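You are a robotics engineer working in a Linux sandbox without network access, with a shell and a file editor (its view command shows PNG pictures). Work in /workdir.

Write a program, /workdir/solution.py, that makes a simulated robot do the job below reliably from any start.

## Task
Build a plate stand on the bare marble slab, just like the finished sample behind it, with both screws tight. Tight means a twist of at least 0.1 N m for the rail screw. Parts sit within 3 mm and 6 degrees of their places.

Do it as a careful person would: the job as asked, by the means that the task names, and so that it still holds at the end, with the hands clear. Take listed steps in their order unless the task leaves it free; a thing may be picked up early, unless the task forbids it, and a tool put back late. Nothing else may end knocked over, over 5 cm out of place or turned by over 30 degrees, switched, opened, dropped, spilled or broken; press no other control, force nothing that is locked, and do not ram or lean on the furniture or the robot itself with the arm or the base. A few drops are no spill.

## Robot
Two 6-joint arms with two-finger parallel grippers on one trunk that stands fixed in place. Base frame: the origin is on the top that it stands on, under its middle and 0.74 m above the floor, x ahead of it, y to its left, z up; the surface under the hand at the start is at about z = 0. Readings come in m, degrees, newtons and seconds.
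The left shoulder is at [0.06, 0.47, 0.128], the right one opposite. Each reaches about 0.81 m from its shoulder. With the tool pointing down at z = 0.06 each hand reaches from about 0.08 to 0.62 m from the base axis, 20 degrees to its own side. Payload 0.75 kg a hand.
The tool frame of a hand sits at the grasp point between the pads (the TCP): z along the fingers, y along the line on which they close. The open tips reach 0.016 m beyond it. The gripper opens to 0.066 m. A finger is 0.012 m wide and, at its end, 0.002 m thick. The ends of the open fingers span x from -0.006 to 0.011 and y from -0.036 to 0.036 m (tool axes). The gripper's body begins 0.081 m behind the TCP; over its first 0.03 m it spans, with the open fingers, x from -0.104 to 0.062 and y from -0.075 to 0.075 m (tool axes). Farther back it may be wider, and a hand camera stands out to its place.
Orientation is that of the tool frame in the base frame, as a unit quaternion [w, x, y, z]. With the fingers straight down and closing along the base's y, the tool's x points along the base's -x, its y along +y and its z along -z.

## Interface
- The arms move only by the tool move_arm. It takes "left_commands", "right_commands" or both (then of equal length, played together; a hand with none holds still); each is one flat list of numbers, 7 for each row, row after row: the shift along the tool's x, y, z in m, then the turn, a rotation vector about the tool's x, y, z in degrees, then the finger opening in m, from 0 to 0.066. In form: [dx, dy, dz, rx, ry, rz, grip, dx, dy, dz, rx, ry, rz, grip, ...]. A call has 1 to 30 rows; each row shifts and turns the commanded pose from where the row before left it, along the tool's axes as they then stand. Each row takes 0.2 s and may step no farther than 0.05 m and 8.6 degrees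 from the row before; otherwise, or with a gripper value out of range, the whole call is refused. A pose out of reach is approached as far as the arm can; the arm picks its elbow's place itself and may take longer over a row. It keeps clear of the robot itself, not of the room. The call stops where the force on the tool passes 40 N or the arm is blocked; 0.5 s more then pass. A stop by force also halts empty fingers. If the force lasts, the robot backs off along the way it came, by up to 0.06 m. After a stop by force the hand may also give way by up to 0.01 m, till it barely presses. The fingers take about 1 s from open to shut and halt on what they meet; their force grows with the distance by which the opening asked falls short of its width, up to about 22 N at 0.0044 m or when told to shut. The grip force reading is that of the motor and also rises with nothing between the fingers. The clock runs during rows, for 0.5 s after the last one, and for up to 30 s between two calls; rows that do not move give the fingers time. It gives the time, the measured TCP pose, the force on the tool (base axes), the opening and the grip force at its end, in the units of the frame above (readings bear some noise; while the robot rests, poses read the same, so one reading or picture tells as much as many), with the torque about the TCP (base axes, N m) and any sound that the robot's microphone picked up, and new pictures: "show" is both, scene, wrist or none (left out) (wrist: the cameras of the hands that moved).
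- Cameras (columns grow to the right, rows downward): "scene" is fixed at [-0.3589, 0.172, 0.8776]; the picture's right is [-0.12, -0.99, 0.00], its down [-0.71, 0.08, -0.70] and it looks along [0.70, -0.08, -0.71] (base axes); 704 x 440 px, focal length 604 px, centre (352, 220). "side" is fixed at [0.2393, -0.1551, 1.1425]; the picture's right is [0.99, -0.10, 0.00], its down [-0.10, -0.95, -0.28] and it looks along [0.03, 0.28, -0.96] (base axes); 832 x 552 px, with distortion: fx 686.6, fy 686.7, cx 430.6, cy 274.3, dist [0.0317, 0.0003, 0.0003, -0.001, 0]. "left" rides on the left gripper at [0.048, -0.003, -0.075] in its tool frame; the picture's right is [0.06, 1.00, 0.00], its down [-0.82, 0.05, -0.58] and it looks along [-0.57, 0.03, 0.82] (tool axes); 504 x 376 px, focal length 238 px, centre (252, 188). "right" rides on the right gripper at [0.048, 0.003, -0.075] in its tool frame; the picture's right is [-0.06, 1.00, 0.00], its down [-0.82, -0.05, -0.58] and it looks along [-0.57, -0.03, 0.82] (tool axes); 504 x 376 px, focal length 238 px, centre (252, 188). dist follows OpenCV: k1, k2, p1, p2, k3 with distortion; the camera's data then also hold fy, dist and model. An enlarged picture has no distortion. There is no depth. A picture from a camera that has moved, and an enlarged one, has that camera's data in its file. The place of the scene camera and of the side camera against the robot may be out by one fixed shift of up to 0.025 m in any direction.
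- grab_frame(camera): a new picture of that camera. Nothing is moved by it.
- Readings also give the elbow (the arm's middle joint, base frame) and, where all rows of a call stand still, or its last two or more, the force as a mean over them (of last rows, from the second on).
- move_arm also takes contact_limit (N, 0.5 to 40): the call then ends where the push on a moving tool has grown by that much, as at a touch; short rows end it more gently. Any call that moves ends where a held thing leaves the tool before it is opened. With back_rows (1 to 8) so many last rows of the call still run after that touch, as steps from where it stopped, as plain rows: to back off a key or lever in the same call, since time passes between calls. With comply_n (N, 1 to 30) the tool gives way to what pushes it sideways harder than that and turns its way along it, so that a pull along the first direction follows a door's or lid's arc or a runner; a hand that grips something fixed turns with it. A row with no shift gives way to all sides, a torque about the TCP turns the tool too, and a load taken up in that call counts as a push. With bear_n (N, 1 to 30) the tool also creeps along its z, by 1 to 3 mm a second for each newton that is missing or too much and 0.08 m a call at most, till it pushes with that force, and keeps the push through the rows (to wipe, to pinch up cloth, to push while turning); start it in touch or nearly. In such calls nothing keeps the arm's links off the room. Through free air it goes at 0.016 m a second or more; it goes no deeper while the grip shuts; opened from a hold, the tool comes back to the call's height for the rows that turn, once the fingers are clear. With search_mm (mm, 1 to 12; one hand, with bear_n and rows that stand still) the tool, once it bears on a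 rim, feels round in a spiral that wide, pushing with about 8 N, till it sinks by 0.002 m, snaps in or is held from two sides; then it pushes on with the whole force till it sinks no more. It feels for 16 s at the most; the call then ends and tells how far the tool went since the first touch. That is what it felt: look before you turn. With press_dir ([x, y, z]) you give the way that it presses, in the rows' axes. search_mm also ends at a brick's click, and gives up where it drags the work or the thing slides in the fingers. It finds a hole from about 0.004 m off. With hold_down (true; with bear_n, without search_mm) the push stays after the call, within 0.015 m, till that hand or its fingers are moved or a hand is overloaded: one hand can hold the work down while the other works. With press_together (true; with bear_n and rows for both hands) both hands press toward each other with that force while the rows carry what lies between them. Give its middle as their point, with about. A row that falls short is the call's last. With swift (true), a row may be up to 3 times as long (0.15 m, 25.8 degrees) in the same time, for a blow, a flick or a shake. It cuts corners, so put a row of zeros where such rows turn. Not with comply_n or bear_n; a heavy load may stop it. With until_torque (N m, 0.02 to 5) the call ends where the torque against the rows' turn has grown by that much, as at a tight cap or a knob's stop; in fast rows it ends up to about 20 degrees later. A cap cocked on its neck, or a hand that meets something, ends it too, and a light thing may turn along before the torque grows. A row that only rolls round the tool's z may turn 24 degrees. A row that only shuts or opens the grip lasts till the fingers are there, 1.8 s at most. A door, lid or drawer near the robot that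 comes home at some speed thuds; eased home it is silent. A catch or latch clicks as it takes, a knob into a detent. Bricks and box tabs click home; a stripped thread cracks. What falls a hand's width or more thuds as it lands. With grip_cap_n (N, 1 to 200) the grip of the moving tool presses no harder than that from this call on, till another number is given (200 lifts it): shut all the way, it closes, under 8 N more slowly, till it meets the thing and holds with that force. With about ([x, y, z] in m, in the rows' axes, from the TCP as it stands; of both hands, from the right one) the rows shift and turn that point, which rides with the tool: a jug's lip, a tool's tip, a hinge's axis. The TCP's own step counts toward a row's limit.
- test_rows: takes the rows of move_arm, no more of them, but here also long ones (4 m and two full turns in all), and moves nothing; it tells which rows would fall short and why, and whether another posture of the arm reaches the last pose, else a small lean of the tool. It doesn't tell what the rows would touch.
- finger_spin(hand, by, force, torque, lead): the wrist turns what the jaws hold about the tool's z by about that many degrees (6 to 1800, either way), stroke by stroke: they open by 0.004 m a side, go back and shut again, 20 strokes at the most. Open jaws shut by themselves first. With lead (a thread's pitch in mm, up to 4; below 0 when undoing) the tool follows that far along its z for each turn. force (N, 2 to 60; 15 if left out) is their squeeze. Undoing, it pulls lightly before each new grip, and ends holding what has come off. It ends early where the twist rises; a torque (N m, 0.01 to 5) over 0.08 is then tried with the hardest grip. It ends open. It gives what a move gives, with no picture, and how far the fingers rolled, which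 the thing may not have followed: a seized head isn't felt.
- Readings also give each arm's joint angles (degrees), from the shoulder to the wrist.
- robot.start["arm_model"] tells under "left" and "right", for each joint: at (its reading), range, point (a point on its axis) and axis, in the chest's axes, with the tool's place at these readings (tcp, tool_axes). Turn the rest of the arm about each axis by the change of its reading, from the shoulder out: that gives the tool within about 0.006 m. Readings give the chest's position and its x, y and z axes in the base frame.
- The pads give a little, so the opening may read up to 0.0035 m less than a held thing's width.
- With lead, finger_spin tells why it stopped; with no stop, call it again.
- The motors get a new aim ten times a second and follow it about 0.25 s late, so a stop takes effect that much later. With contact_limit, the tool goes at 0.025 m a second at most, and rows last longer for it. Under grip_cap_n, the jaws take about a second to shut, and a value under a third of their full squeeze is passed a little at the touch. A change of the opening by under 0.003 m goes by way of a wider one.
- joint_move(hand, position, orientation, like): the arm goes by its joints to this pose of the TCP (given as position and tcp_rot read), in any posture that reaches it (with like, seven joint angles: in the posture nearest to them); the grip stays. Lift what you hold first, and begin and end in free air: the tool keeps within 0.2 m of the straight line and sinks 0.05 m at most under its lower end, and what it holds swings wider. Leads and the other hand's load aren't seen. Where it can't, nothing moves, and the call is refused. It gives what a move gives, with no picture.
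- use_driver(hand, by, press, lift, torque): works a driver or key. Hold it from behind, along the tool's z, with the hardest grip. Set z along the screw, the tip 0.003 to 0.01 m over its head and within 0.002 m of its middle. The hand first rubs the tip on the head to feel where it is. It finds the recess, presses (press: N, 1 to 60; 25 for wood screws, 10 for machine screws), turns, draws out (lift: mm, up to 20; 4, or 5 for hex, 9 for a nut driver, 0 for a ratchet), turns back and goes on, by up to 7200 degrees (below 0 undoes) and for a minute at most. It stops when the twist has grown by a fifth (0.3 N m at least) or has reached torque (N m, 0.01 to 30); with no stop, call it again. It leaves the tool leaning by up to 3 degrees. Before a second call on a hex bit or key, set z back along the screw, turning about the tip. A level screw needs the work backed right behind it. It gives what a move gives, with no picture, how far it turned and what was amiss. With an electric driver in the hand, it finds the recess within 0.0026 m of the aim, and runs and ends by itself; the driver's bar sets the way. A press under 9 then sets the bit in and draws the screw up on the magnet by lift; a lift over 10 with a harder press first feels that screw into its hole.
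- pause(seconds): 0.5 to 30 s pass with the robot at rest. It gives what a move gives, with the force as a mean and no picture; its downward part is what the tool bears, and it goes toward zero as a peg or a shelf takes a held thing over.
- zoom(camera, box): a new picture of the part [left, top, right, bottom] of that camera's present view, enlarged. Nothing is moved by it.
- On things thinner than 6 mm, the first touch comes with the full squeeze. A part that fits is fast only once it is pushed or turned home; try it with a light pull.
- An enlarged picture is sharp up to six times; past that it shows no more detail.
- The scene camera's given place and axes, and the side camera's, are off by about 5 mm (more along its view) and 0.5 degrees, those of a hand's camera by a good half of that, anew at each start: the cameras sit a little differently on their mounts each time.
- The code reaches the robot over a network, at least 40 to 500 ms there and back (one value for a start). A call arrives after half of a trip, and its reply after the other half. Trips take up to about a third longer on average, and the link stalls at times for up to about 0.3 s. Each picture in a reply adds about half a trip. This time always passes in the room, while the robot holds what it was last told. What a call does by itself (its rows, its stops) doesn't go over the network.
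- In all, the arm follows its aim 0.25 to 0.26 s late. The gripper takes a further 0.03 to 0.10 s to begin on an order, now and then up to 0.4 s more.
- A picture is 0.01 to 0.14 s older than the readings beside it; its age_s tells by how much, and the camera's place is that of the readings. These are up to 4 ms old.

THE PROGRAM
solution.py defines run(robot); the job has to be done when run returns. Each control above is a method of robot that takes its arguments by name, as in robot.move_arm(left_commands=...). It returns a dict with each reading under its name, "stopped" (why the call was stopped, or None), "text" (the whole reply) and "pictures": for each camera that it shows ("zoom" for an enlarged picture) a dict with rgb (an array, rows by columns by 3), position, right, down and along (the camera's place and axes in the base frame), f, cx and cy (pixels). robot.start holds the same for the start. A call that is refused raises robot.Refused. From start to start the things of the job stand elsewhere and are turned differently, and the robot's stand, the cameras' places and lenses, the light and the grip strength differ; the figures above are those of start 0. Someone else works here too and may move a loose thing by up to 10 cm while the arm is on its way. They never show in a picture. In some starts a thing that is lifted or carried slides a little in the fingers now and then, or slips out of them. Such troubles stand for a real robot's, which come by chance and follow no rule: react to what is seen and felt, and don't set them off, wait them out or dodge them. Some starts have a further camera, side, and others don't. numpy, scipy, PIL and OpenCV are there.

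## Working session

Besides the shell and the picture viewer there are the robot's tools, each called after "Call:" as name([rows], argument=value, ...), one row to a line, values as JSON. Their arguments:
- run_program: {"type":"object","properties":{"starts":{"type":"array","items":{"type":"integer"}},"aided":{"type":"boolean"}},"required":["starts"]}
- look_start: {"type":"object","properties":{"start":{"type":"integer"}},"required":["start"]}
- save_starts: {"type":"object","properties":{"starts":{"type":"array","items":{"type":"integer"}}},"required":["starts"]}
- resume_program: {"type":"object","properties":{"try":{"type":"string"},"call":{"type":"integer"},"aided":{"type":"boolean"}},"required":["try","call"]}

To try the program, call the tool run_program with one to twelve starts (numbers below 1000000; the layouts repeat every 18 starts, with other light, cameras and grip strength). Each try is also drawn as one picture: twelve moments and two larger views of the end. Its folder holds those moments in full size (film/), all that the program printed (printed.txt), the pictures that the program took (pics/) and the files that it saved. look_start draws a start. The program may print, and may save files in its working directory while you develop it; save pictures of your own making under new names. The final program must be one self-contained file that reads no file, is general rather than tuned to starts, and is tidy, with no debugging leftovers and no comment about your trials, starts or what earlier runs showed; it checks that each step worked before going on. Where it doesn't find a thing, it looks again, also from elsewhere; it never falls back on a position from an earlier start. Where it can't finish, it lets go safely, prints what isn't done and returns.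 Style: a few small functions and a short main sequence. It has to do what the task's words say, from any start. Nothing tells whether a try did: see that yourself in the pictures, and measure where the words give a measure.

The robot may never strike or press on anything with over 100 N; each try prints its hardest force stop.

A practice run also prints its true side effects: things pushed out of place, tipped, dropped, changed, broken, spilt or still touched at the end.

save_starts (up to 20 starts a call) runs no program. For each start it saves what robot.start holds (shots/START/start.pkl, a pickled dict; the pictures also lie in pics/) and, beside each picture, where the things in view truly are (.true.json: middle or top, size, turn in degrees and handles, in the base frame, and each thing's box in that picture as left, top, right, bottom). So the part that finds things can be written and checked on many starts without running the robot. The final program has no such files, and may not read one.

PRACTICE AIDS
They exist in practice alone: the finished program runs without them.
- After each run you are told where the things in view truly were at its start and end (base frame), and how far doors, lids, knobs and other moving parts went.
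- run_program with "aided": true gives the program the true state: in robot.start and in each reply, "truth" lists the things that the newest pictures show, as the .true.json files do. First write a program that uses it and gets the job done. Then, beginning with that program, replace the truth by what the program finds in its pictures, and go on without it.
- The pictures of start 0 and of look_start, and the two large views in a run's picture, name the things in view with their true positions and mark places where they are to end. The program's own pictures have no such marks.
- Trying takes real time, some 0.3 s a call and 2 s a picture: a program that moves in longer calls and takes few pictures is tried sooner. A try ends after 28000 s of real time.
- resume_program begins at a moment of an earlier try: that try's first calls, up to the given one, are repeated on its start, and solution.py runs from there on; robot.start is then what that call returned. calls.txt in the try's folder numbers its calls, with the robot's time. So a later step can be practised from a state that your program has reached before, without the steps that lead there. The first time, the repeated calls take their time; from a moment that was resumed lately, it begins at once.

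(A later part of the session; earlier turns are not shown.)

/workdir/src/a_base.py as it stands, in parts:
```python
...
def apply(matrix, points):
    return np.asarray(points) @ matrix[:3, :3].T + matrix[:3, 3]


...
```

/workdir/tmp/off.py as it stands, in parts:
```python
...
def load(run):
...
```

```bash
cd /workdir; cat runs/038_start14/printed.txt | head -70; grep -h "left the\|slip\|slid" runs/*/trace.txt | cut -c1-200 | head -30; echo; grep -H "refit.*False" runs/03[0-6]*/trace.txt | cut -c1-150 | head -20; cat runs/036_start7/calls.txt | head; cat runs/036_start7/trace.txt | head
```

```text
touch 135 [-0.7 -0.5 -0.2] Fz 5.7 Mz -0.04 19.7 -90.0
 shut 135 [ 0.3 -0.2  0. ] Fz 0.0 Mz 0.03 10.0 -90.0
run 0 -135 [-0.1  0.4  1.4] Fz -0.5 Mz 0.02 10.0 1.0
run 1 -135 [ 0.4  0.5 -0. ] Fz -5.1 Mz -0.01 10.0 93.0
run 2 -135 [0.4 0.7 0.1] Fz -6.4 Mz 0.07 9.7 -172.0
run 3 -135 [-0.6  0.8  1.3] Fz -1.3 Mz 0.04 9.7 -76.0
run 4 -135 [0.1 0.7 0.4] Fz -4.3 Mz 0.04 9.7 17.0
run 5 -135 [0.6 0.9 0. ] Fz -5.7 Mz 0.08 9.7 110.0
 shut 134 [-1.3 -1.1  1.3] Fz 2.6 Mz -0.04 9.7 110.0
run 6 -135 [-0.3  0.8  0.8] Fz -5.5 Mz 0.05 9.7 -159.0
 shut 135 [-0.9 -1.7  1.6] Fz 5.3 Mz -0.02 9.7 -159.0
run 7 -115 [-1.   1.1  1.1] Fz -4.4 Mz 0.04 9.7 -48.0
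  h 0.5 10 [ 0.1 -0.1  0.3] Fz -3.7 Mz 0.0 9.7 -69.0
  h 0.5 -10 [0.2 0.2 0.5] Fz -3.7 Mz 0.03 9.7 -89.0
  h 0.5 10 [0.6 0.1 1.3] Fz -6.3 Mz 0.05 9.7 -110.0
  h 0.5 -10 [0.7 0.7 1.2] Fz -5.8 Mz 0.08 9.7 -130.0
  h 0.0 10 [-0.1 -0.  -0.1] Fz -3.7 Mz 0.03 9.7 -150.0
  h 0.0 -10 [-0.1  0.5  0. ] Fz -6.6 Mz 0.1 9.7 -169.0
  h -1.0 10 [-0.4  0.1 -0.1] Fz -2.9 Mz 0.02 9.7 171.0
  h -1.0 -10 [-0.3  0.5 -0.1] Fz -1.9 Mz 0.03 9.7 151.0
  h -2.0 10 [ 0.  -0.  -0.1] Fz -0.3 Mz 0.03 9.7 131.0
  h -2.0 -10 [ 0.2  0.3 -0.1] Fz 3.4 Mz 0.05 9.7 111.0
  h 0.0 10 [ 0.8 -0.   0.6] Fz -2.1 Mz -0.02 9.7 91.0
  h 0.0 -10 [0.9 0.6 0.5] Fz -2.6 Mz 0.05 9.7 71.0
end -11 [ 0.7 -0.1 31.3] Fz -4.6 Mz 0.03 19.7 71.0
touch 134 [ 2.4 -0.4 -0.4] Fz 9.0 Mz 0.01 20.0 67.0
 shut 135 [-0.1 -0.7  1.6] Fz 3.6 Mz -0.03 9.7 69.0
run 0 -135 [ 0.9 -0.2  0.9] Fz -4.8 Mz 0.02 9.7 159.0
run 1 -135 [ 5.4 -0.1  0.1] Fz 0.3 Mz 0.11 9.7 -110.0
run 2 -135 [ 3.7 -0.   0. ] Fz -1.4 Mz 0.1 9.7 -20.0
run 3 -135 [ 3.5 -0.1  0.1] Fz -1.9 Mz 0.1 9.7 71.0
run 4 -135 [ 3.  -0.1  1.3] Fz 0.8 Mz 0.03 9.7 161.0
run 5 -135 [ 2.  -0.2  1.8] Fz 2.0 Mz -0.01 9.7 -110.0
 shut 135 [-0.  -2.   2.2] Fz -0.5 Mz 0.02 9.5 -110.0
run 6 -135 [ 2.3 -0.2  1.8] Fz 1.6 Mz 0.0 9.2 -21.0
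 shut 134 [-1.4 -2.   1.8] Fz 0.5 Mz -0.03 9.2 -17.0
run 7 -115 [0.5 0.4 1.2] Fz -0.1 Mz -0.01 9.2 93.0
  h 0.5 10 [3.4 1.5 0.2] Fz -2.8 Mz 0.06 9.7 70.0
  h 0.5 -10 [4.  1.9 0.1] Fz -4.7 Mz 0.06 9.7 51.0
  h 0.5 10 [3.4 1.3 1. ] Fz -0.8 Mz 0.07 9.7 51.0
  h 0.5 -10 [3.6 1.9 1.3] Fz 0.4 Mz 0.06 9.2 51.0
  h 0.0 10 [4.3 1.5 2.3] Fz -0.1 Mz 0.0 9.7 51.0
  h 0.0 -10 [5.  1.9 2.4] Fz -0.5 Mz 0.0 9.2 51.0
  h -1.0 10 [4.3 1.4 2.4] Fz -0.2 Mz 0.06 9.7 51.0
  h -1.0 -10 [5.4 1.8 2.4] Fz -0.6 Mz 0.06 9.2 51.0
  h -2.0 10 [ 3.6  1.2 -0. ] Fz 0.1 Mz 0.04 9.7 44.0
  h -2.0 -9 [4.3 1.8 0.2] Fz -2.7 Mz 0.15 9.7 44.0
  h 0.0 10 [4.1 1.5 1.5] Fz -0.6 Mz 0.08 9.7 44.0
  h 0.0 -10 [4.5 1.7 1.8] Fz -0.2 Mz 0.08 9.2 44.0
end -11 [ 6.   0.  32.2] Fz -4.5 Mz 0.03 20.3 44.0
 | 168 calls 514 s
68    ! move_arm stopped in row 1 (left hand): the held thing left the tool; the commanded pose is now the measured one F [-1.0, -0.4, 3.2]
68 TROUBLE in insert : the arm was stopped: stopped in row 1 (left hand): the held thing left the tool; the commanded pose is now the measured one
11    ! use_driver turned: 0.0 / stopped: the bit has slid off the head F [-0.3, 1.8, -5.0]
11 clock 404.1 miss [ 64.4 -26.4   8.2] q [ 54.   -0.9 104.8 -25.6  49.3  21.8] op 0.0332 [-0.12, -0.1, -0.12] the bit has slid off the head
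15    ! use_driver turned: 0.0 / stopped: the bit has slid off the head F [2.3, -1.4, -2.8]
15 clock 427.9 miss [ 79.4 -80.7   4.3] q [ 40.5  -3.5 125.8  54.7   9.9 -64.7] op 0.0332 [-0.01, 0.12, -0.03] the bit has slid off the head
152    ! move_arm stopped in row 12 (left hand): the held thing left the tool; the commanded pose is now the measured one F [4.3, -3.2, 1.8]
152 TROUBLE in follow : the arm was stopped: stopped in row 12 (left hand): the held thing left the tool; the commanded pose is now the measured one
201    ! move_arm stopped in row 1 (left hand): the held thing left the tool; the commanded pose is now the measured one F [0.3, 0.2, 0.7]
201 TROUBLE in follow : the arm was stopped: stopped in row 1 (left hand): the held thing left the tool; the commanded pose is now the measured one
108    ! move_arm stopped in row 1 (left hand): the held thing left the tool; the commanded pose is now the measured one F [4.3, -1.2, 1.1]
108 TROUBLE in follow : the arm was stopped: stopped in row 1 (left hand): the held thing left the tool; the commanded pose is now the measured one
45    ! move_arm stopped in row 13 (left hand): the held thing left the tool; the commanded pose is now the measured one F [-3.7, 4.1, -0.9]
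45 TROUBLE in follow : the arm was stopped: stopped in row 13 (left hand): the held thing left the tool; the commanded pose is now the measured one
<run_path>.Trouble: the arm was stopped: stopped in row 13 (left hand): the held thing left the tool; the commanded pose is now the measured one

runs/034_start7/trace.txt:207    refit screwdriver False 26 0.12 [-0.4 -0.4 -0.   0.  -0.   2.2]
runs/036_start10/trace.txt:110    refit slab False 18 0.95 [ 0.   0.1 -0.   0.  -0.   0.1]
runs/036_start11/trace.txt:129    refit slab False 18 0.55 [-0.4  0.2 -0.   0.  -0.  -0. ]
runs/036_start11/trace.txt:134    refit slab False 14 0.88 [-0.5  0.2 -0.  -0.   0.  -0.1]
runs/036_start11/trace.txt:286    refit screwdriver False 94 0.42 [-0.  -0.2  1.4 -0.   0.  -0.3]
runs/036_start12/trace.txt:94    refit slab False 15 0.52 [ 0.   0.4 -0.2  0.   0.   0. ]
runs/036_start13/trace.txt:109    refit slab False 16 0.80 [-0.3 -0.   0.   0.   0.   0.1]
runs/036_start13/trace.txt:114    refit slab False 17 0.94 [-0.2 -0.3  0.2 -0.   0.  -0.1]
runs/036_start13/trace.txt:119    refit slab False 18 1.00 [ 0.1 -0.2  0.1 -0.   0.   0.1]
runs/036_start13/trace.txt:124    refit slab False 18 0.82 [-0.1 -0.2  0.1 -0.   0.   0.1]
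runs/036_start14/trace.txt:70    refit slab False 21 1.00 [-0.4  0.   0.1 -0.   0.  -0.2]
runs/036_start14/trace.txt:79    refit slab False 23 1.00 [-0.1 -0.   0.  -0.   0.  -0. ]
runs/036_start14/trace.txt:88    refit slab False 21 0.95 [-0.2 -0.   0.1 -0.   0.  -0. ]
runs/036_start14/trace.txt:115    refit slab False 15 0.79 [ 0.2 -0.  -0.  -0.   0.  -0.1]
runs/036_start14/trace.txt:120    refit slab False 15 0.88 [-0.1 -0.1  0.  -0.   0.   0. ]
runs/036_start14/trace.txt:125    refit slab False 15 0.94 [-0.  -0.3  0.2 -0.   0.  -0.1]
runs/036_start3/trace.txt:127    refit slab False 16 0.94 [-0.1  0.1 -0.   0.  -0.  -0. ]
runs/036_start3/trace.txt:132    refit slab False 16 1.00 [-0.3  0.1 -0.   0.  -0.  -0. ]
runs/036_start3/trace.txt:137    refit slab False 15 0.94 [-0.1  0.1 -0.1  0.  -0.   0.2]
runs/036_start3/trace.txt:142    refit slab False 13 0.87 [-0.3  0.2 -0.1  0.  -0.  -0. ]
1 2.7 s joint_move
```

```bash
cd /workdir; for f in runs/036_*/trace.txt; do awk '/=== mount/{p=$4} /in hand/{print p, $4, $5, $6}' $f; done | sort -k1,1 -k4,4n | awk '{c[$1]++; if (c[$1]<=8) print}'; for f in runs/036_*/trace.txt; do awk '/=== /{p=$3" "$4} /refit/{print $3, $4, $5, $6, p}' $f; done | sort -k1,1 -k4,4n | awk '{c[$1]++; if (c[$1]<=6) print}'; for f in runs/036_*/trace.txt; do awk '/=== /{p=$4} / sight/{print p, $3, $4, $5}' $f; done | sort -k1,1 -k4,4n | awk '{c[$1]++; if (c[$1]<=5) print}'
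```

```text
beaker True 69 0.63
beaker True 73 0.64
beaker True 67 0.65
beaker True 70 0.69
beaker True 73 0.69
beaker True 75 0.69
beaker True 80 0.71
beaker True 83 0.73
peg True 14 0.48
peg True 14 0.56
peg True 35 0.59
peg True 17 0.65
peg True 41 0.66
peg True 16 0.67
peg True 34 0.67
peg True 41 0.68
rail False 54 0.30
rail False 60 0.33
rail True 69 0.38
rail True 113 0.62
rail True 101 0.68
rail True 112 0.75
rail True 112 0.75
rail True 142 0.77
screw True 21 0.49
screw True 24 0.57
screw True 26 0.58
screw True 25 0.62
screw True 26 0.63
screw True 28 0.65
screw True 31 0.66
screw True 25 0.69
beaker False 13 0.08 mount beaker
beaker False 21 0.13 mount beaker
beaker True 84 0.54 mount beaker
beaker True 86 0.55 mount beaker
beaker True 92 0.59 mount beaker
beaker True 94 0.61 mount beaker
block True 337 0.55 mount screw
block True 338 0.55 mount screw
block True 361 0.58 mount screw
block True 349 0.59 mount peg
block True 105 0.60 mount peg
block True 108 0.61 mount screw
rail True 46 0.62 mount peg
rail True 28 0.64 mount peg
rail True 43 0.66 mount peg
rail True 102 0.67 mount screw
rail True 26 0.67 mount peg
rail True 40 0.69 mount peg
screwdriver False 81 0.32 take_driver 
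screwdriver False 101 0.40 take_driver 
screwdriver False 92 0.41 take_driver 
screwdriver False 94 0.42 take_driver 
screwdriver True 105 0.47 take_driver 
screwdriver True 117 0.47 take_driver 
slab False 15 0.52 mount rail
slab False 18 0.55 mount rail
slab True 46 0.61 mount rail
slab True 38 0.63 mount rail
slab True 57 0.68 mount rail
slab True 50 0.69 mount beaker
beaker True 94 0.70
beaker True 95 0.71
beaker True 95 0.71
beaker True 99 0.74
beaker True 99 0.74
peg True 24 0.56
peg True 25 0.58
peg True 40 0.58
peg True 26 0.60
peg True 27 0.63
rail True 172 0.73
rail True 190 0.81
rail True 193 0.82
rail True 197 0.83
rail True 197 0.83
screw True 15 0.41
screw True 16 0.43
screw True 18 0.49
screw True 19 0.51
screw True 19 0.51
```

```bash
cd /workdir; for f in $(grep -l "left the tool" runs/*/trace.txt); do echo "## $f"; grep -B7 -A4 "! move_arm.*left the tool" $f | cut -c1-170; done | head -90; ls runs | wc -l; grep -c "=== mount peg" runs/*/trace.txt | awk -F: '{s+=$2} END{print "pegs mounted", s}'; ls runs/036_start7; cat runs/036_start7/printed.txt; python3 - <<'E'
import pickle
d=pickle.load(open('/workdir/runs/036_start7/log.pkl','rb'))
print(d['log'][0][1]); print(d['log'][0][2]['text'])
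E
```

```text
## runs/023_start13/trace.txt
55    refit slab True 65 0.93 [-0.1  0.1 -0.1 -0.1 -0.   0.1]
55    sight True 91 0.68 [ 0.4 -1.   0.2 -0.1  0.1 -0. ] true [ 251. -121.] z[ 18. 103.] tilt 0 yaw 67.0
55 === mount rail 1
56    grip [0] q [ 38.7 -10.  146.   12.6  35.1 -47. ]
60    refit rail True 155 0.91 [ 0.4 -0.1  0.3 -0.   0.  -0. ]
62    refit rail True 152 0.90 [0.1 0.1 0.3 0.1 0.  0. ]
67    holding op 0.0 17.3
68    ! move_arm stopped in row 1 (left hand): the held thing left the tool; the commanded pose is now the measured one F [-1.0, -0.4, 3.2]
68 TROUBLE in insert : the arm was stopped: stopped in row 1 (left hand): the held thing left the tool; the commanded pose is now the measured one
81 survey rail [236.1 298.6  13.1]
82    grip [0] q [ 38.8 -10.  146.   12.9  35.2 -48.1]
85    refit rail True 157 0.93 [ 1.4  0.4  0.2  0.   0.  -0. ]
## runs/033_start7/trace.txt
139    tip scores ['0.32', '0.19']
144    ! zoom 2.51 times; it has an f, cx and cy of its own F None
144    tip scores ['0.27', '0.22']
149    ! zoom 2.51 times; it has an f, cx and cy of its own F None
149    tip scores ['0.27', '0.21']
149 TROUBLE in find_tip : the tip of the screwdriver is not seen
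151 === put_back
152    ! move_arm stopped in row 12 (left hand): the held thing left the tool; the commanded pose is now the measured one F [4.3, -3.2, 1.8]
152 TROUBLE in follow : the arm was stopped: stopped in row 12 (left hand): the held thing left the tool; the commanded pose is now the measured one
155 === take_driver
187 TROUBLE in survey : not found: screwdriver
190 === take_driver
## runs/036_start13/trace.txt
183 === take_driver
189 survey screwdriver [373.4 -65.6  23.6]
190    grip [1] spin 0 q [ 58.1  39.8  76.7   9.8  29.2 -15.4]
193    refit screwdriver True 182 0.72 [ 1.4  0.5 -0.4  0.1  0.   0. ]
195    refit screwdriver True 145 0.64 [ 0.2 -0.6 -0.1 -0.1  0.  -0. ]
200    holding op 12.0 0.1
200 === swing_upright
201    ! move_arm stopped in row 1 (left hand): the held thing left the tool; the commanded pose is now the measured one F [0.3, 0.2, 0.7]
201 TROUBLE in follow : the arm was stopped: stopped in row 1 (left hand): the held thing left the tool; the commanded pose is now the measured one
204 === take_driver
209 survey screwdriver [373.6 -61.9  23.6]
210    grip [1] spin 0 q [ 57.9  39.2  77.8  10.2  28.7 -16. ]
## runs/036_start6/trace.txt
96    refit slab True 172 0.87 [-0.1  0.3  0.1  0.1 -0.   0. ]
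96    sight True 203 0.86 [ 1.5 -0.3  0.1 -0.   0.7 -0.8] true [394.  30.] z[18. 38.] tilt 0 yaw -91.0
96 === mount rail 2
97    grip [0] spin 0 q [ 15.5  34.5  79.8  12.7  62.1 -75.3]
100    refit rail True 150 0.90 [-1.1 -0.2  0.7 -0.   0.   0.1]
102    refit rail True 150 0.91 [ 0.1  0.2  1.   0.  -0.  -0. ]
107    holding op 0.0 23.9
108    ! move_arm stopped in row 1 (left hand): the held thing left the tool; the commanded pose is now the measured one F [4.3, -1.2, 1.1]
108 TROUBLE in follow : the arm was stopped: stopped in row 1 (left hand): the held thing left the tool; the commanded pose is now the measured one
111 === mount rail 2
121 survey rail [537.1 300.6   4.9]
122    grip [0] spin 0 q [ 15.6  34.4  79.9  12.7  62.  -75.2]
## runs/037_start14/trace.txt
2    refit rail True 191 0.88 [-0.1 -0.1  0.3 -0.  -0.  -0.2]
5    refit rail True 37 0.82 [-0.2 -0.   0.3  0.  -0.  -0.1]
45    ! move_arm stopped in row 13 (left hand): the held thing left the tool; the commanded pose is now the measured one F [-3.7, 4.1, -0.9]
45 TROUBLE in follow : the arm was stopped: stopped in row 13 (left hand): the held thing left the tool; the commanded pose is now the measured one
45 Traceback (most recent call last):
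  File "solution.py", line 1433, in run
    try: experiment(robot) if 'experiment' in globals() else real_run(robot)
75
pegs mounted 59
calls.txt
film
film.png
log.pkl
pics
printed.txt
solution.py
trace.txt
Not done: the right hand is in the way
 | 1 calls 3 s
{'hand': 'right', 'position': [0.33, -0.45, 0.26], 'orientation': [0, 0, 1, 0], 'like': [0, 0, 0, 90, 0, 90, 0]}
clock: 2.7
left_position: [0.2943, 0.43, 0.3323]
left_tcp_rot: [-0.005, -0.001, 1.0, 0.001]
left_ft_force: [-1.4, -0.3, -1.6]
left_wrist_torque: [0.03, -0.15, -0.01]
left_opening: 0.066
left_gripper_force: 0.0
left_joint angles: [9.7, -19.3, 0.0, 89.6, 0.0, 110.3, 9.7]
left_elbow: [0.0181, 0.4772, 0.4309]
right_position: [0.4314, -0.1192, 0.2534]
right_tcp_rot: [0.005, 0.002, 1.0, 0.002]
right_ft_force: [1.1, 1.5, -3.9]
right_wrist_torque: [0.13, -0.16, -0.03]
right_opening: 0.066
right_gripper_force: 0.2
right_joint angles: [43.4, 50.8, 0.0, 1.9, -0.2, 126.7, 43.5]
right_elbow: [0.256, -0.2839, 0.272]
chest position: [0.0002, 0.0, 0.1281]
chest axes: [[1.0, 0.0, 0.0], [0.0, 1.0, 0.0], [0.0, 0.0, 1.0]]
```

```bash
cd /workdir; cat runs/026_start7/calls.txt | head -3; grep -n -A8 "def park_right_arm" runs/026_start7/solution.py; python3 - <<'E'
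import pickle,glob
for s in sorted(glob.glob('/workdir/shots/*/start.pkl'),key=lambda n:int(n.split('/')[-2])):
    d=pickle.load(open(s,'rb')); print(s.split('/')[-2], d['right_position'], d['right_joint angles'], d['left_position'], d['left_joint angles'][3])
E
cat > solution.py <<'E'
def run(robot):
    r = robot.start
    print(r['right_position'], r['right_joint angles'])
    for k in range(4):
        r = robot.joint_move(hand="right", position=[0.33, -0.45, 0.26], orientation=[0, 0, 1, 0], like=[0, 0, 0, 90, 0, 90, 0])
        print(r['clock'], r['right_position'], r['right_joint angles'], r['stopped'])
E
```

```text
1 2.6 s joint_move
2 3.5 s joint_move
3 7.3 s move_arm
271:def park_right_arm(robot):
272-    """Takes the right hand to its own side, if it is not there."""
273-    if robot.start["right_position"][1] > -0.35:
274-        reply = robot.joint_move(hand="right", position=[0.33, -0.45, 0.26], orientation=[0, 0, 1, 0],
275-                                 like=[0, 0, 0, 90, 0, 90, 0])
276-        if reply["right_position"][1] > -0.35:
277-            raise Trouble("the right hand is in the way")
278-
279-
0 [0.3953, -0.4703, 0.2031] [0.0, -3.8, 0.0, 99.2, -0.1, 85.5, 0.1] [0.3251, 0.3895, 0.2468] 102.5
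1 [0.2887, 0.0099, 0.2114] [64.5, 48.2, 0.0, 16.7, 0.1, 116.1, 64.2] [0.3234, 0.4783, 0.2346] 107.0
2 [0.3955, -0.4695, 0.2036] [0.0, -3.8, 0.0, 99.2, 0.1, 85.5, 0.1] [0.3307, 0.4167, 0.3055] 89.9
3 [0.2887, 0.0102, 0.2119] [64.5, 49.1, 0.0, 14.7, 0.1, 117.1, 64.3] [0.2896, 0.4293, 0.3083] 96.1
4 [0.289, 0.0093, 0.2118] [64.5, 47.9, 0.0, 17.1, 0.0, 115.9, 64.2] [0.3645, 0.443, 0.2961] 86.5
5 [0.3954, -0.4701, 0.2033] [0.0, -3.8, 0.0, 99.2, -0.1, 85.4, 0.1] [0.3602, 0.4806, 0.3016] 86.2
6 [0.3956, -0.4698, 0.2036] [0.0, -3.8, 0.0, 99.2, 0.0, 85.4, -0.1] [0.3445, 0.4114, 0.2824] 92.6
7 [0.2895, 0.0123, 0.1989] [64.5, 53.7, 0.0, 8.3, 0.1, 120.2, 64.4] [0.2943, 0.43, 0.3322] 89.6
8 [0.3956, -0.4703, 0.204] [0.0, -3.8, 0.0, 99.1, 0.0, 85.4, -0.3] [0.3355, 0.4711, 0.2615] 99.8
9 [0.3956, -0.4699, 0.2031] [0.1, -3.8, 0.0, 99.2, -0.1, 85.4, 0.1] [0.2841, 0.3075, 0.3041] 90.0
10 [0.3953, -0.4702, 0.2037] [-0.1, -3.8, 0.0, 99.1, 0.0, 85.5, -0.1] [0.2828, 0.3079, 0.3397] 81.2
11 [0.2886, 0.0017, 0.2115] [64.1, 41.8, 0.0, 28.8, 0.1, 110.3, 63.8] [0.3472, 0.4149, 0.308] 86.1
12 [0.3958, -0.4692, 0.2035] [0.0, -3.8, 0.0, 99.2, 0.2, 85.4, -0.4] [0.2733, 0.3164, 0.3415] 82.9
13 [0.3943, -0.4698, 0.2033] [0.1, -3.8, 0.0, 99.2, -0.1, 85.8, -0.2] [0.2901, 0.3021, 0.3294] 82.1
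14 [0.2891, 0.005, 0.2126] [64.2, 43.8, 0.0, 25.0, 0.1, 112.1, 64.1] [0.3643, 0.412, 0.2379] 98.3
15 [0.3956, -0.4704, 0.2037] [0.0, -3.8, 0.0, 99.2, -0.1, 85.5, 0.1] [0.2618, 0.4057, 0.3094] 98.9
16 [0.2892, 0.0061, 0.2115] [64.3, 44.5, 0.0, 23.8, 0.1, 112.6, 64.1] [0.3851, 0.4136, 0.2741] 86.4
17 [0.2888, 0.0056, 0.211] [64.3, 44.4, 0.0, 24.0, 0.2, 112.7, 64.1] [0.3187, 0.4813, 0.2379] 107.2
```

Call:
run_program(starts=[7,25], aided=true)

```text
start 7: the program ran to its end; ended at 5 s after 4 calls; force stops 0; side effects: none; picture: runs/039_start7/film.png
truly, at the start (base frame, m): beech rail middle [0.524, 0.302, 0.01], turned 107.0 degrees; short peg middle [0.266, 0.426, 0.039], turned 88.0 degrees; short peg middle [0.265, 0.39, 0.039], turned 88.0 degrees; short peg middle [0.263, 0.354, 0.039], turned 88.0 degrees; short peg middle [0.262, 0.318, 0.039], turned 88.0 degrees; short peg middle [0.26, 0.282, 0.039], turned 88.0 degrees; beech rail middle [0.404, 0.311, 0.01], turned -83.0 degrees; long peg middle [0.314, 0.424, 0.059], turned 88.0 degrees; long peg middle [0.313, 0.388, 0.059], turned 88.0 degrees; long peg middle [0.311, 0.353, 0.059], turned 88.0 degrees; long peg middle [0.31, 0.317, 0.059], turned 88.0 degrees; long peg middle [0.308, 0.281, 0.059], turned 88.0 degrees; cutlery beaker middle [0.545, 0.123, 0.043], turned 69.0 degrees; rail screw middle [0.259, 0.243, 0.022], turned 88.0 degrees; rail screw middle [0.307, 0.241, 0.022], turned 88.0 degrees; bare marble slab middle [0.35, 0.0, 0.016], turned -90.0 degrees
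truly, at the end (base frame, m): beech rail middle [0.524, 0.302, 0.01], turned 107.0 degrees; short peg middle [0.266, 0.426, 0.039], turned 88.0 degrees; short peg middle [0.265, 0.39, 0.039], turned 88.0 degrees; short peg middle [0.263, 0.354, 0.039], turned 88.0 degrees; short peg middle [0.262, 0.318, 0.039], turned 88.0 degrees; short peg middle [0.26, 0.282, 0.039], turned 88.0 degrees; beech rail middle [0.404, 0.311, 0.01], turned -83.0 degrees; long peg middle [0.314, 0.424, 0.059], turned 88.0 degrees; long peg middle [0.313, 0.388, 0.059], turned 88.0 degrees; long peg middle [0.311, 0.353, 0.059], turned 88.0 degrees; long peg middle [0.31, 0.317, 0.059], turned 88.0 degrees; long peg middle [0.308, 0.281, 0.059], turned 88.0 degrees; cutlery beaker middle [0.545, 0.123, 0.043], turned 69.0 degrees; rail screw middle [0.259, 0.243, 0.022], turned 88.0 degrees; rail screw middle [0.307, 0.241, 0.022], turned 88.0 degrees; cross screwdriver middle [0.485, -0.142, 0.015], turned -91.0 degrees
[0.2895, 0.0123, 0.1989] [64.5, 53.7, 0.0, 8.3, 0.1, 120.2, 64.4]
2.7 [0.4314, -0.1192, 0.2534] [43.4, 50.8, 0.0, 1.9, -0.2, 126.7, 43.5] None
3.5 [0.4313, -0.1193, 0.2538] [43.4, 50.8, 0.0, 1.9, -0.2, 126.7, 43.5] None
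4.5 [0.4313, -0.1194, 0.2543] [43.4, 50.7, 0.0, 1.9, -0.2, 126.7, 43.5] None
5.3 [0.4312, -0.1194, 0.2546] [43.4, 50.7, 0.0, 1.8, -0.2, 126.7, 43.5] None

start 25: the program ran to its end; ended at 4 s after 4 calls; force stops 0; side effects: none; picture: runs/039_start25/film.png
truly, at the start (base frame, m): beech rail middle [0.524, 0.302, 0.01], turned 107.0 degrees; short peg middle [0.266, 0.426, 0.039], turned 88.0 degrees; short peg middle [0.265, 0.39, 0.039], turned 88.0 degrees; short peg middle [0.263, 0.354, 0.039], turned 88.0 degrees; short peg middle [0.262, 0.318, 0.039], turned 88.0 degrees; short peg middle [0.26, 0.282, 0.039], turned 88.0 degrees; beech rail middle [0.404, 0.311, 0.01], turned -83.0 degrees; long peg middle [0.314, 0.424, 0.059], turned 88.0 degrees; long peg middle [0.313, 0.388, 0.059], turned 88.0 degrees; long peg middle [0.311, 0.353, 0.059], turned 88.0 degrees; long peg middle [0.31, 0.317, 0.059], turned 88.0 degrees; long peg middle [0.308, 0.281, 0.059], turned 88.0 degrees; cutlery beaker middle [0.545, 0.123, 0.043], turned 69.0 degrees; rail screw middle [0.259, 0.243, 0.022], turned 88.0 degrees; rail screw middle [0.307, 0.241, 0.022], turned 88.0 degrees; filter bowl middle [0.36, -0.428, 0.08], turned -90.0 degrees
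truly, at the end (base frame, m): beech rail middle [0.524, 0.302, 0.01], turned 107.0 degrees; short peg middle [0.266, 0.426, 0.039], turned 88.0 degrees; short peg middle [0.265, 0.39, 0.039], turned 88.0 degrees; short peg middle [0.263, 0.354, 0.039], turned 88.0 degrees; short peg middle [0.262, 0.318, 0.039], turned 88.0 degrees; short peg middle [0.26, 0.282, 0.039], turned 88.0 degrees; beech rail middle [0.404, 0.311, 0.01], turned -83.0 degrees; long peg middle [0.314, 0.424, 0.059], turned 88.0 degrees; long peg middle [0.313, 0.388, 0.059], turned 88.0 degrees; long peg middle [0.311, 0.353, 0.059], turned 88.0 degrees; long peg middle [0.31, 0.317, 0.059], turned 88.0 degrees; long peg middle [0.308, 0.281, 0.059], turned 88.0 degrees; cutlery beaker middle [0.545, 0.123, 0.043], turned 69.0 degrees; rail screw middle [0.259, 0.243, 0.022], turned 88.0 degrees; rail screw middle [0.307, 0.241, 0.022], turned 88.0 degrees; filter bowl middle [0.36, -0.428, 0.08], turned -90.0 degrees
[0.3958, -0.4686, 0.2036] [0.1, -3.8, 0.0, 99.2, 0.2, 85.4, -0.2]
1.1 [0.3334, -0.4497, 0.2554] [4.2, -15.6, 0.0, 101.4, 0.0, 94.8, 4.0] None
1.9 [0.3323, -0.4497, 0.2553] [4.2, -15.6, 0.0, 101.4, 0.0, 95.0, 4.0] None
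2.8 [0.3322, -0.4497, 0.2553] [4.2, -15.6, 0.0, 101.4, 0.0, 95.0, 4.0] None
3.6 [0.3321, -0.4498, 0.2553] [4.2, -15.6, 0.0, 101.4, 0.0, 95.1, 4.0] None
```

```bash
cd /workdir; cat > solution.py <<'E'
def run(robot):
    r = robot.start
    def tell(r): print(r['clock'], r['right_position'], r['right_joint angles'], r.get('stopped'), r.get('text', '')[-60:].replace('\n', ' '))
    def park():
        return robot.joint_move(hand="right", position=[0.33, -0.45, 0.26], orientation=[0, 0, 1, 0], like=[0, 0, 0, 90, 0, 90, 0])
    tell(r)
    tell(robot.move_arm(right_commands=[-0.005, 0.01, 0.02, 0, 0, 0, 0.066] * 2))
    tell(robot.move_arm(right_commands=[0.012, -0.025, 0.01, 0, 0, 0, 0.066] * 3))
    tell(park())
E
```

```text
(no output)
```

Call:
run_program(starts=[7], aided=true)

```text
start 7: the program ran to its end; ended at 5 s after 3 calls; force stops 0; side effects: none; picture: runs/040_start7/film.png
truly, at the start (base frame, m): beech rail middle [0.524, 0.302, 0.01], turned 107.0 degrees; short peg middle [0.266, 0.426, 0.039], turned 88.0 degrees; short peg middle [0.265, 0.39, 0.039], turned 88.0 degrees; short peg middle [0.263, 0.354, 0.039], turned 88.0 degrees; short peg middle [0.262, 0.318, 0.039], turned 88.0 degrees; short peg middle [0.26, 0.282, 0.039], turned 88.0 degrees; beech rail middle [0.404, 0.311, 0.01], turned -83.0 degrees; long peg middle [0.314, 0.424, 0.059], turned 88.0 degrees; long peg middle [0.313, 0.388, 0.059], turned 88.0 degrees; long peg middle [0.311, 0.353, 0.059], turned 88.0 degrees; long peg middle [0.31, 0.317, 0.059], turned 88.0 degrees; long peg middle [0.308, 0.281, 0.059], turned 88.0 degrees; cutlery beaker middle [0.545, 0.123, 0.043], turned 69.0 degrees; rail screw middle [0.259, 0.243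, 0.022], turned 88.0 degrees; rail screw middle [0.307, 0.241, 0.022], turned 88.0 degrees; bare marble slab middle [0.35, 0.0, 0.016], turned -90.0 degrees
truly, at the end (base frame, m): beech rail middle [0.524, 0.302, 0.01], turned 107.0 degrees; short peg middle [0.266, 0.426, 0.039], turned 88.0 degrees; short peg middle [0.265, 0.39, 0.039], turned 88.0 degrees; short peg middle [0.263, 0.354, 0.039], turned 88.0 degrees; short peg middle [0.262, 0.318, 0.039], turned 88.0 degrees; short peg middle [0.26, 0.282, 0.039], turned 88.0 degrees; beech rail middle [0.404, 0.311, 0.01], turned -83.0 degrees; long peg middle [0.314, 0.424, 0.059], turned 88.0 degrees; long peg middle [0.313, 0.388, 0.059], turned 88.0 degrees; long peg middle [0.311, 0.353, 0.059], turned 88.0 degrees; long peg middle [0.31, 0.317, 0.059], turned 88.0 degrees; long peg middle [0.308, 0.281, 0.059], turned 88.0 degrees; cutlery beaker middle [0.545, 0.123, 0.043], turned 69.0 degrees; rail screw middle [0.259, 0.243, 0.022], turned 88.0 degrees; rail screw middle [0.307, 0.241, 0.022], turned 88.0 degrees; bare marble slab middle [0.35, 0.0, 0.016], turned -90.0 degrees
0.0 [0.2895, 0.0123, 0.1989] [64.5, 53.7, 0.0, 8.3, 0.1, 120.2, 64.4] None st axes: [[1.0, 0.0, 0.0], [0.0, 1.0, 0.0], [0.0, 0.0, 1.0]]
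1.1 [0.2973, 0.029, 0.1651] [64.6, 57.8, 0.0, 7.2, 0.0, 116.4, 64.4] None st axes: [[1.0, 0.0, 0.0], [0.0, 1.0, 0.0], [0.0, 0.0, 1.0]]
2.5 [0.2951, 0.0244, 0.1595] [64.6, 60.8, 0.0, 2.0, 0.1, 120.2, 64.4] None st axes: [[1.0, 0.0, 0.0], [0.0, 1.0, 0.0], [0.0, 0.0, 1.0]]
4.6 [0.2969, 0.0174, 0.1566] [64.1, 61.3, 0.0, 1.9, 0.1, 121.8, 64.0] None st axes: [[1.0, 0.0, 0.0], [0.0, 1.0, 0.0], [0.0, 0.0, 1.0]]
```

```bash
cd /workdir; ls -d runs/*start7; python3 - <<'E'
import pickle,glob
for r in sorted(glob.glob('/workdir/runs/*start7/log.pkl')):
    d=pickle.load(open(r,'rb'))
    for l in d['log'][:1]+d['log'][-1:]: print(r[14:24], l[0], l[1].get('position'), l[2].get('right_position'), l[2].get('right_joint angles'), l[2].get('left_position'))
d=pickle.load(open('/workdir/shots/7/start.pkl','rb'))
print([(j['range']) for j in d['arm_model']['right']['joints']] if 'joints' in d['arm_model']['right'] else d['arm_model']['right'])
E
head -5 runs/026_start7/printed.txt
```

```text
runs/023_start7
runs/026_start7
runs/027_start7
runs/028_start7
runs/029_start7
runs/030_start7
runs/031_start7
runs/032_start7
runs/033_start7
runs/034_start7
runs/036_start7
runs/039_start7
runs/040_start7
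023_start7 move_arm None [0.4291, -0.1146, 0.2469] [44.0, 51.7, 0.0, 1.6, -0.2, 126.8, 43.9] [0.2943, 0.43, 0.3324]
023_start7 move_arm None [0.429, -0.1147, 0.2467] [44.0, 51.6, 0.0, 1.7, -0.2, 126.8, 43.9] [0.2943, 0.43, 0.3324]
026_start7 joint_move [0.33, -0.45, 0.26] [0.3313, -0.4495, 0.2554] [4.4, -15.4, 0.0, 101.2, -0.1, 95.7, 4.3] [0.2943, 0.4299, 0.3323]
026_start7 move_arm None [0.3294, -0.4498, 0.2566] [4.3, -16.0, 0.0, 101.5, 0.0, 95.4, 4.2] [0.4515, 0.1039, 0.1682]
027_start7 move_arm None [0.3296, -0.4499, 0.2566] [4.3, -16.0, 0.0, 101.5, 0.0, 95.4, 4.2] [0.4974, 0.1677, 0.171]
027_start7 move_arm None [0.3296, -0.4499, 0.2566] [4.3, -16.0, 0.0, 101.5, 0.0, 95.4, 4.2] [0.4856, -0.079, 0.0191]
028_start7 move_arm None [0.3296, -0.4499, 0.2566] [4.3, -16.0, 0.0, 101.5, 0.0, 95.4, 4.2] [0.4974, 0.1677, 0.171]
028_start7 grab_frame None None None None
029_start7 move_arm None [0.3296, -0.4499, 0.2566] [4.3, -16.0, 0.0, 101.5, 0.0, 95.4, 4.3] [0.3612, 0.0988, 0.2354]
029_start7 grab_frame None None None None
030_start7 move_arm None [0.3295, -0.4501, 0.2566] [4.3, -16.0, 0.0, 101.5, 0.0, 95.4, 4.3] [0.3925, 0.1327, 0.2258]
030_start7 move_arm None [0.3295, -0.4501, 0.2566] [4.3, -16.0, 0.0, 101.5, 0.0, 95.4, 4.3] [0.3969, 0.1307, 0.2259]
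031_start7 move_arm None [0.3293, -0.4499, 0.2567] [4.3, -16.0, 0.0, 101.5, 0.0, 95.4, 4.3] [0.3901, 0.1393, 0.2215]
031_start7 move_arm None [0.3293, -0.4499, 0.2567] [4.3, -16.0, 0.0, 101.5, 0.0, 95.4, 4.3] [0.3926, 0.1438, 0.2203]
032_start7 joint_move [0.39227717313924354, 0.14399971200008574, 0.23183617634309145] [0.3293, -0.4499, 0.2567] [4.3, -16.0, 0.0, 101.5, 0.0, 95.4, 4.3] [0.3926, 0.1437, 0.2205]
032_start7 zoom None None None None
033_start7 move_arm None [0.3296, -0.4499, 0.2566] [4.3, -16.0, 0.0, 101.5, 0.0, 95.4, 4.2] [0.5006, 0.1831, 0.1703]
033_start7 move_arm None [0.3296, -0.4499, 0.2566] [4.3, -16.0, 0.0, 101.5, 0.0, 95.4, 4.3] [0.4137, 0.6531, 0.2691]
034_start7 move_arm None [0.3296, -0.4499, 0.2566] [4.3, -16.0, 0.0, 101.5, 0.0, 95.4, 4.2] [0.5006, 0.1831, 0.1703]
034_start7 move_arm None [0.3296, -0.4499, 0.2566] [4.3, -16.0, 0.0, 101.5, 0.0, 95.4, 4.3] [0.4786, -0.0319, 0.0695]
036_start7 joint_move [0.33, -0.45, 0.26] [0.4314, -0.1192, 0.2534] [43.4, 50.8, 0.0, 1.9, -0.2, 126.7, 43.5] [0.2943, 0.43, 0.3323]
036_start7 joint_move [0.33, -0.45, 0.26] [0.4314, -0.1192, 0.2534] [43.4, 50.8, 0.0, 1.9, -0.2, 126.7, 43.5] [0.2943, 0.43, 0.3323]
{'at': [64.53, 53.69, 0.0, 8.32, 0.06, 120.19, 64.36], 'range': [[-175.0, 175.0], [-104.0, 70.0], [0.0, 0.0], [2.0, 178.0], [-175.0, 175.0], [-105.0, 126.0], [-175.0, 175.0]], 'point': [[0.06, -0.47, -0.048], [0.06, -0.47, 0.0], [0.06, -0.47, 0.0], [0.1791, -0.2199, 0.1297], [0.255, -0.0605, 0.2236], [0.293, 0.0193, 0.2705], [0.2912, 0.0157, 0.1658]], 'axis': [[0.0, 0.0, 1.0], [-0.9028, 0.43, 0.0], [0.0, 0.0, 0.0], [-0.9028, 0.43, 0.0], [0.3797, 0.7972, 0.4693], [-0.903, 0.4295, 0.0009], [-0.0173, -0.0342, -0.9993]], 'slides': [False, False, False, False, False, False, False], 'tcp': [0.2896, 0.0124, 0.0709], 'tool_axes':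 [[-0.9999, -0.0025, 0.0166], [-0.0031, 0.9994, -0.0342], [-0.0165, -0.0342, -0.9993]]}
Trying again: the beaker is not seen in the fingers
Trying again: the screw is not seen in the fingers
Trying again: the screw is not where it was
Trying again: the screw is not seen in the fingers
Trying again: the screw is not seen in the fingers
```

```bash
cd /workdir; python3 - <<'E'
import json,glob,collections
seen=collections.defaultdict(set)
for f in glob.glob('/workdir/shots/*/pics/*.true.json'):
    d=json.load(open(f)); d=d if isinstance(d,list) else d.get('things',d)
    for t in d:
        if not any(k in t['name'] for k in ('peg','rail','beaker','screw','slab')):
            seen[t['name']].add((int(f.split('/')[3]),tuple(round(v,2) for v in t['centre'][:2]),t['foot_top_z'][1]))
for k,v in seen.items(): print(k, sorted(v)[:7])
E
ls shots/7/pics shots/8/pics
```

```text
filter bowl [(0, (0.36, -0.43), 0.131), (2, (0.36, -0.43), 0.131), (5, (0.36, -0.43), 0.131), (6, (0.36, -0.43), 0.131), (8, (0.36, -0.43), 0.131), (9, (0.26, -0.48), 0.132), (10, (0.36, -0.43), 0.131)]
shots/7/pics:
000_left.json
000_left.png
000_left.true.json
000_right.json
000_right.png
000_right.true.json
000_scene.json
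000_scene.png
000_scene.true.json
000_side.json
000_side.png
000_side.true.json

shots/8/pics:
000_left.json
000_left.png
000_left.true.json
000_right.json
000_right.png
000_right.true.json
000_scene.json
000_scene.png
000_scene.true.json
000_side.json
000_side.png
000_side.true.json
```

View /workdir/runs/039_start25/film.png

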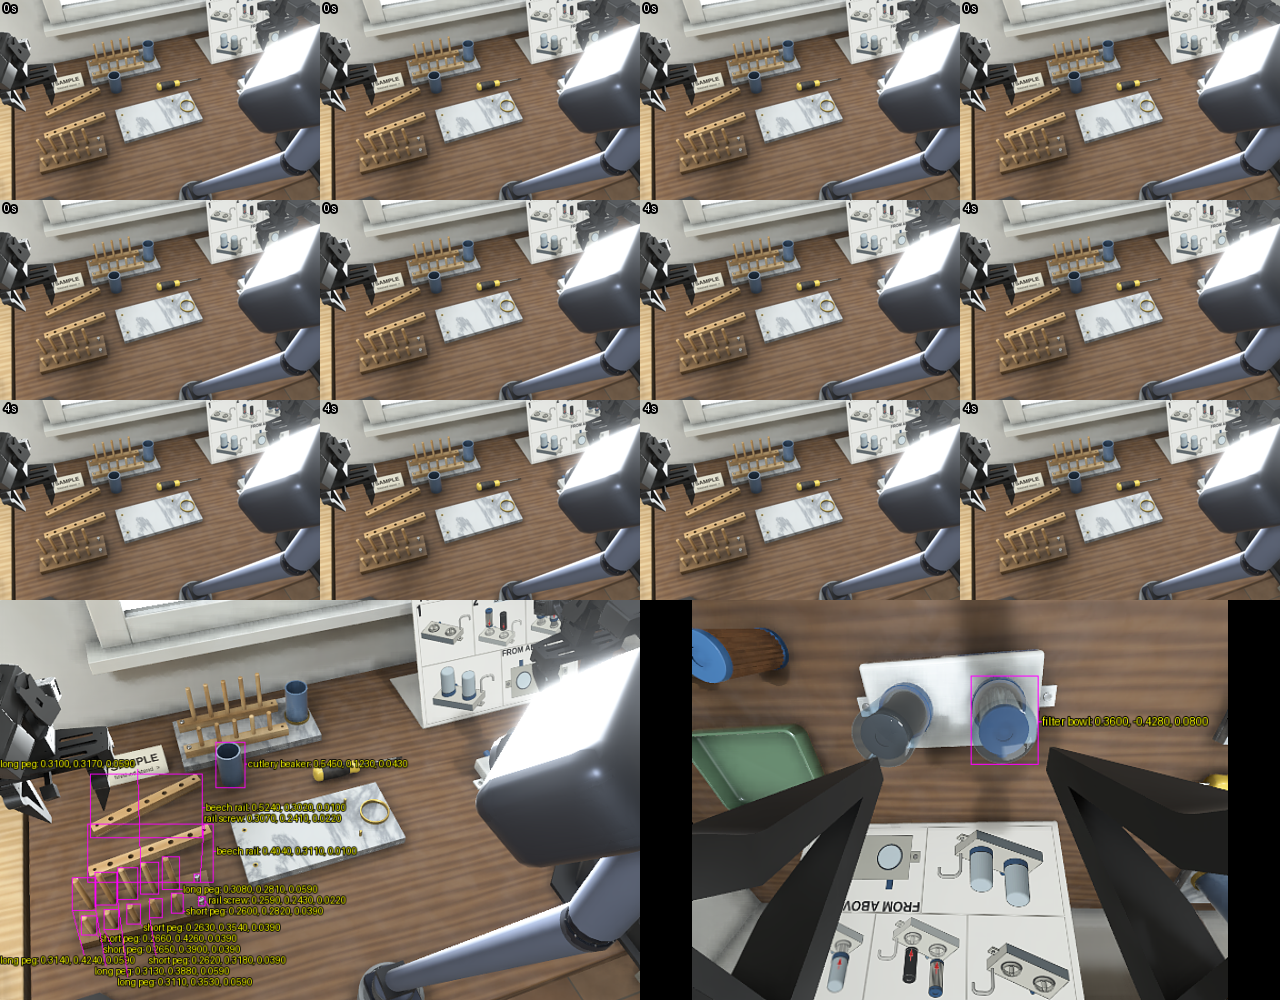

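```bash
cd /workdir; cat > solution.py <<'E'
import numpy as np
from scipy.spatial.transform import Rotation
def run(robot):
    r = robot.start
    def tell(tag, r): print(tag, r['clock'], r['right_position'], r['right_joint angles'], r.get('stopped'), r.get('text', '').split('0.0, 1.0]]')[-1][-90:].replace('\n', ' ')); return r
    def go(r, d, n):
        w, x, y, z = r['right_tcp_rot']; d = Rotation.from_quat([x, y, z, w]).inv().apply(d)
        return robot.move_arm(right_commands=[*map(float, d), 0, 0, 0, 0.066] * n)
    def park():
        return robot.joint_move(hand="right", position=[0.33, -0.45, 0.26], orientation=[0, 0, 1, 0], like=[0, 0, 0, 90, 0, 90, 0])
    r = tell('park', park())
    for k in range(3):
        way = (np.array(r['right_position']) - (0.06, -0.47, 0)) * (1, 1, 0); way /= np.linalg.norm(way)
        r = tell('out', go(r, 0.01 * way, 4))
        r = tell('in', go(r, -0.02 * way + (0, 0, -0.01 * k), 2))
        if r['right_joint angles'][3] > 20: break
    tell('park', park())
E
```

```text
(no output)
```

Call:
run_program(starts=[7], aided=true)

```text
start 7: the program ran to its end; ended at 12 s after 8 calls; force stops 0; side effects: none; picture: runs/041_start7/film.png
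truly, at the start (base frame, m): beech rail middle [0.524, 0.302, 0.01], turned 107.0 degrees; short peg middle [0.266, 0.426, 0.039], turned 88.0 degrees; short peg middle [0.265, 0.39, 0.039], turned 88.0 degrees; short peg middle [0.263, 0.354, 0.039], turned 88.0 degrees; short peg middle [0.262, 0.318, 0.039], turned 88.0 degrees; short peg middle [0.26, 0.282, 0.039], turned 88.0 degrees; beech rail middle [0.404, 0.311, 0.01], turned -83.0 degrees; long peg middle [0.314, 0.424, 0.059], turned 88.0 degrees; long peg middle [0.313, 0.388, 0.059], turned 88.0 degrees; long peg middle [0.311, 0.353, 0.059], turned 88.0 degrees; long peg middle [0.31, 0.317, 0.059], turned 88.0 degrees; long peg middle [0.308, 0.281, 0.059], turned 88.0 degrees; cutlery beaker middle [0.545, 0.123, 0.043], turned 69.0 degrees; rail screw middle [0.259, 0.243, 0.022], turned 88.0 degrees; rail screw middle [0.307, 0.241, 0.022], turned 88.0 degrees; bare marble slab middle [0.35, 0.0, 0.016], turned -90.0 degrees
truly, at the end (base frame, m): beech rail middle [0.524, 0.302, 0.01], turned 107.0 degrees; short peg middle [0.266, 0.426, 0.039], turned 88.0 degrees; short peg middle [0.265, 0.39, 0.039], turned 88.0 degrees; short peg middle [0.263, 0.354, 0.039], turned 88.0 degrees; short peg middle [0.262, 0.318, 0.039], turned 88.0 degrees; short peg middle [0.26, 0.282, 0.039], turned 88.0 degrees; beech rail middle [0.404, 0.311, 0.01], turned -83.0 degrees; long peg middle [0.314, 0.424, 0.059], turned 88.0 degrees; long peg middle [0.313, 0.388, 0.059], turned 88.0 degrees; long peg middle [0.311, 0.353, 0.059], turned 88.0 degrees; long peg middle [0.31, 0.317, 0.059], turned 88.0 degrees; long peg middle [0.308, 0.281, 0.059], turned 88.0 degrees; cutlery beaker middle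 [0.545, 0.123, 0.043], turned 69.0 degrees; rail screw middle [0.259, 0.243, 0.022], turned 88.0 degrees; rail screw middle [0.307, 0.241, 0.022], turned 88.0 degrees; cross screwdriver middle [0.485, -0.142, 0.015], turned -91.0 degrees
park 2.7 [0.4314, -0.1192, 0.2534] [43.4, 50.8, 0.0, 1.9, -0.2, 126.7, 43.5] None 
out 4.7 [0.4312, -0.1193, 0.2525] [43.5, 50.9, 0.0, 1.9, -0.2, 126.8, 43.4] stopped in row 4 (right hand): the arm was blocked; the commanded pose is now the measured one ped in row 4 (right hand): the arm was blocked; the commanded pose is now the measured one
in 5.5 [0.4312, -0.1193, 0.2524] [43.5, 50.9, 0.0, 2.0, -0.2, 126.8, 43.4] None  stops so far: 1
out 6.4 [0.4345, -0.1161, 0.2474] [43.5, 47.8, 0.0, 9.6, -0.2, 122.5, 43.4] None  stops so far: 1
in 7.7 [0.431, -0.1196, 0.2557] [43.5, 50.5, 0.0, 2.0, -0.2, 126.7, 43.5] None  stops so far: 1
out 9.2 [0.4335, -0.1165, 0.2395] [43.5, 52.4, 0.0, 1.8, -0.2, 126.7, 43.5] None  stops so far: 1
in 10.3 [0.4352, -0.115, 0.229] [43.5, 53.7, 0.0, 1.7, -0.2, 126.8, 43.4] None  stops so far: 1
park 11.9 [0.5228, -0.2548, 0.2564] [25.0, 50.5, 0.0, 1.9, -0.2, 126.7, 25.0] None  stops so far: 1
```

```bash
cd /workdir; cat > solution.py <<'E'
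import numpy as np
from scipy.spatial.transform import Rotation
def run(robot):
    r = robot.start
    def tell(tag, r): print(tag, r['clock'], r['right_position'], r['right_joint angles'], r.get('text', '').split('0.0, 1.0]]')[-1][-120:].replace('\n', ' ')); return r
    def go(r, *ds):
        w, x, y, z = r['right_tcp_rot']; R = Rotation.from_quat([x, y, z, w]).inv()
        return robot.move_arm(right_commands=[v for d in ds for v in [*map(float, R.apply(d)), 0, 0, 0, 0.066]])
    def park():
        return robot.joint_move(hand="right", position=[0.33, -0.45, 0.26], orientation=[0, 0, 1, 0], like=[0, 0, 0, 90, 0, 90, 0])
    for k in range(4): tell('pause', robot.pause(seconds=0.5))
    way = np.array([0.38, 0.8, 0.46])
    for k in range(4):
        r = tell('out', go(r, 0.01 * way, 0.01 * way, 0 * way))
        r = tell('hold', robot.pause(seconds=0.5))
        r = tell('in', go(r, -0.015 * way + (0, 0, -0.02), -0.015 * way))
        if r['right_joint angles'][3] > 15: break
        r = tell('up', go(r, 0.02 * way + (0, 0, 0.02)))
    tell('park', park())
E
```

```text
(no output)
```

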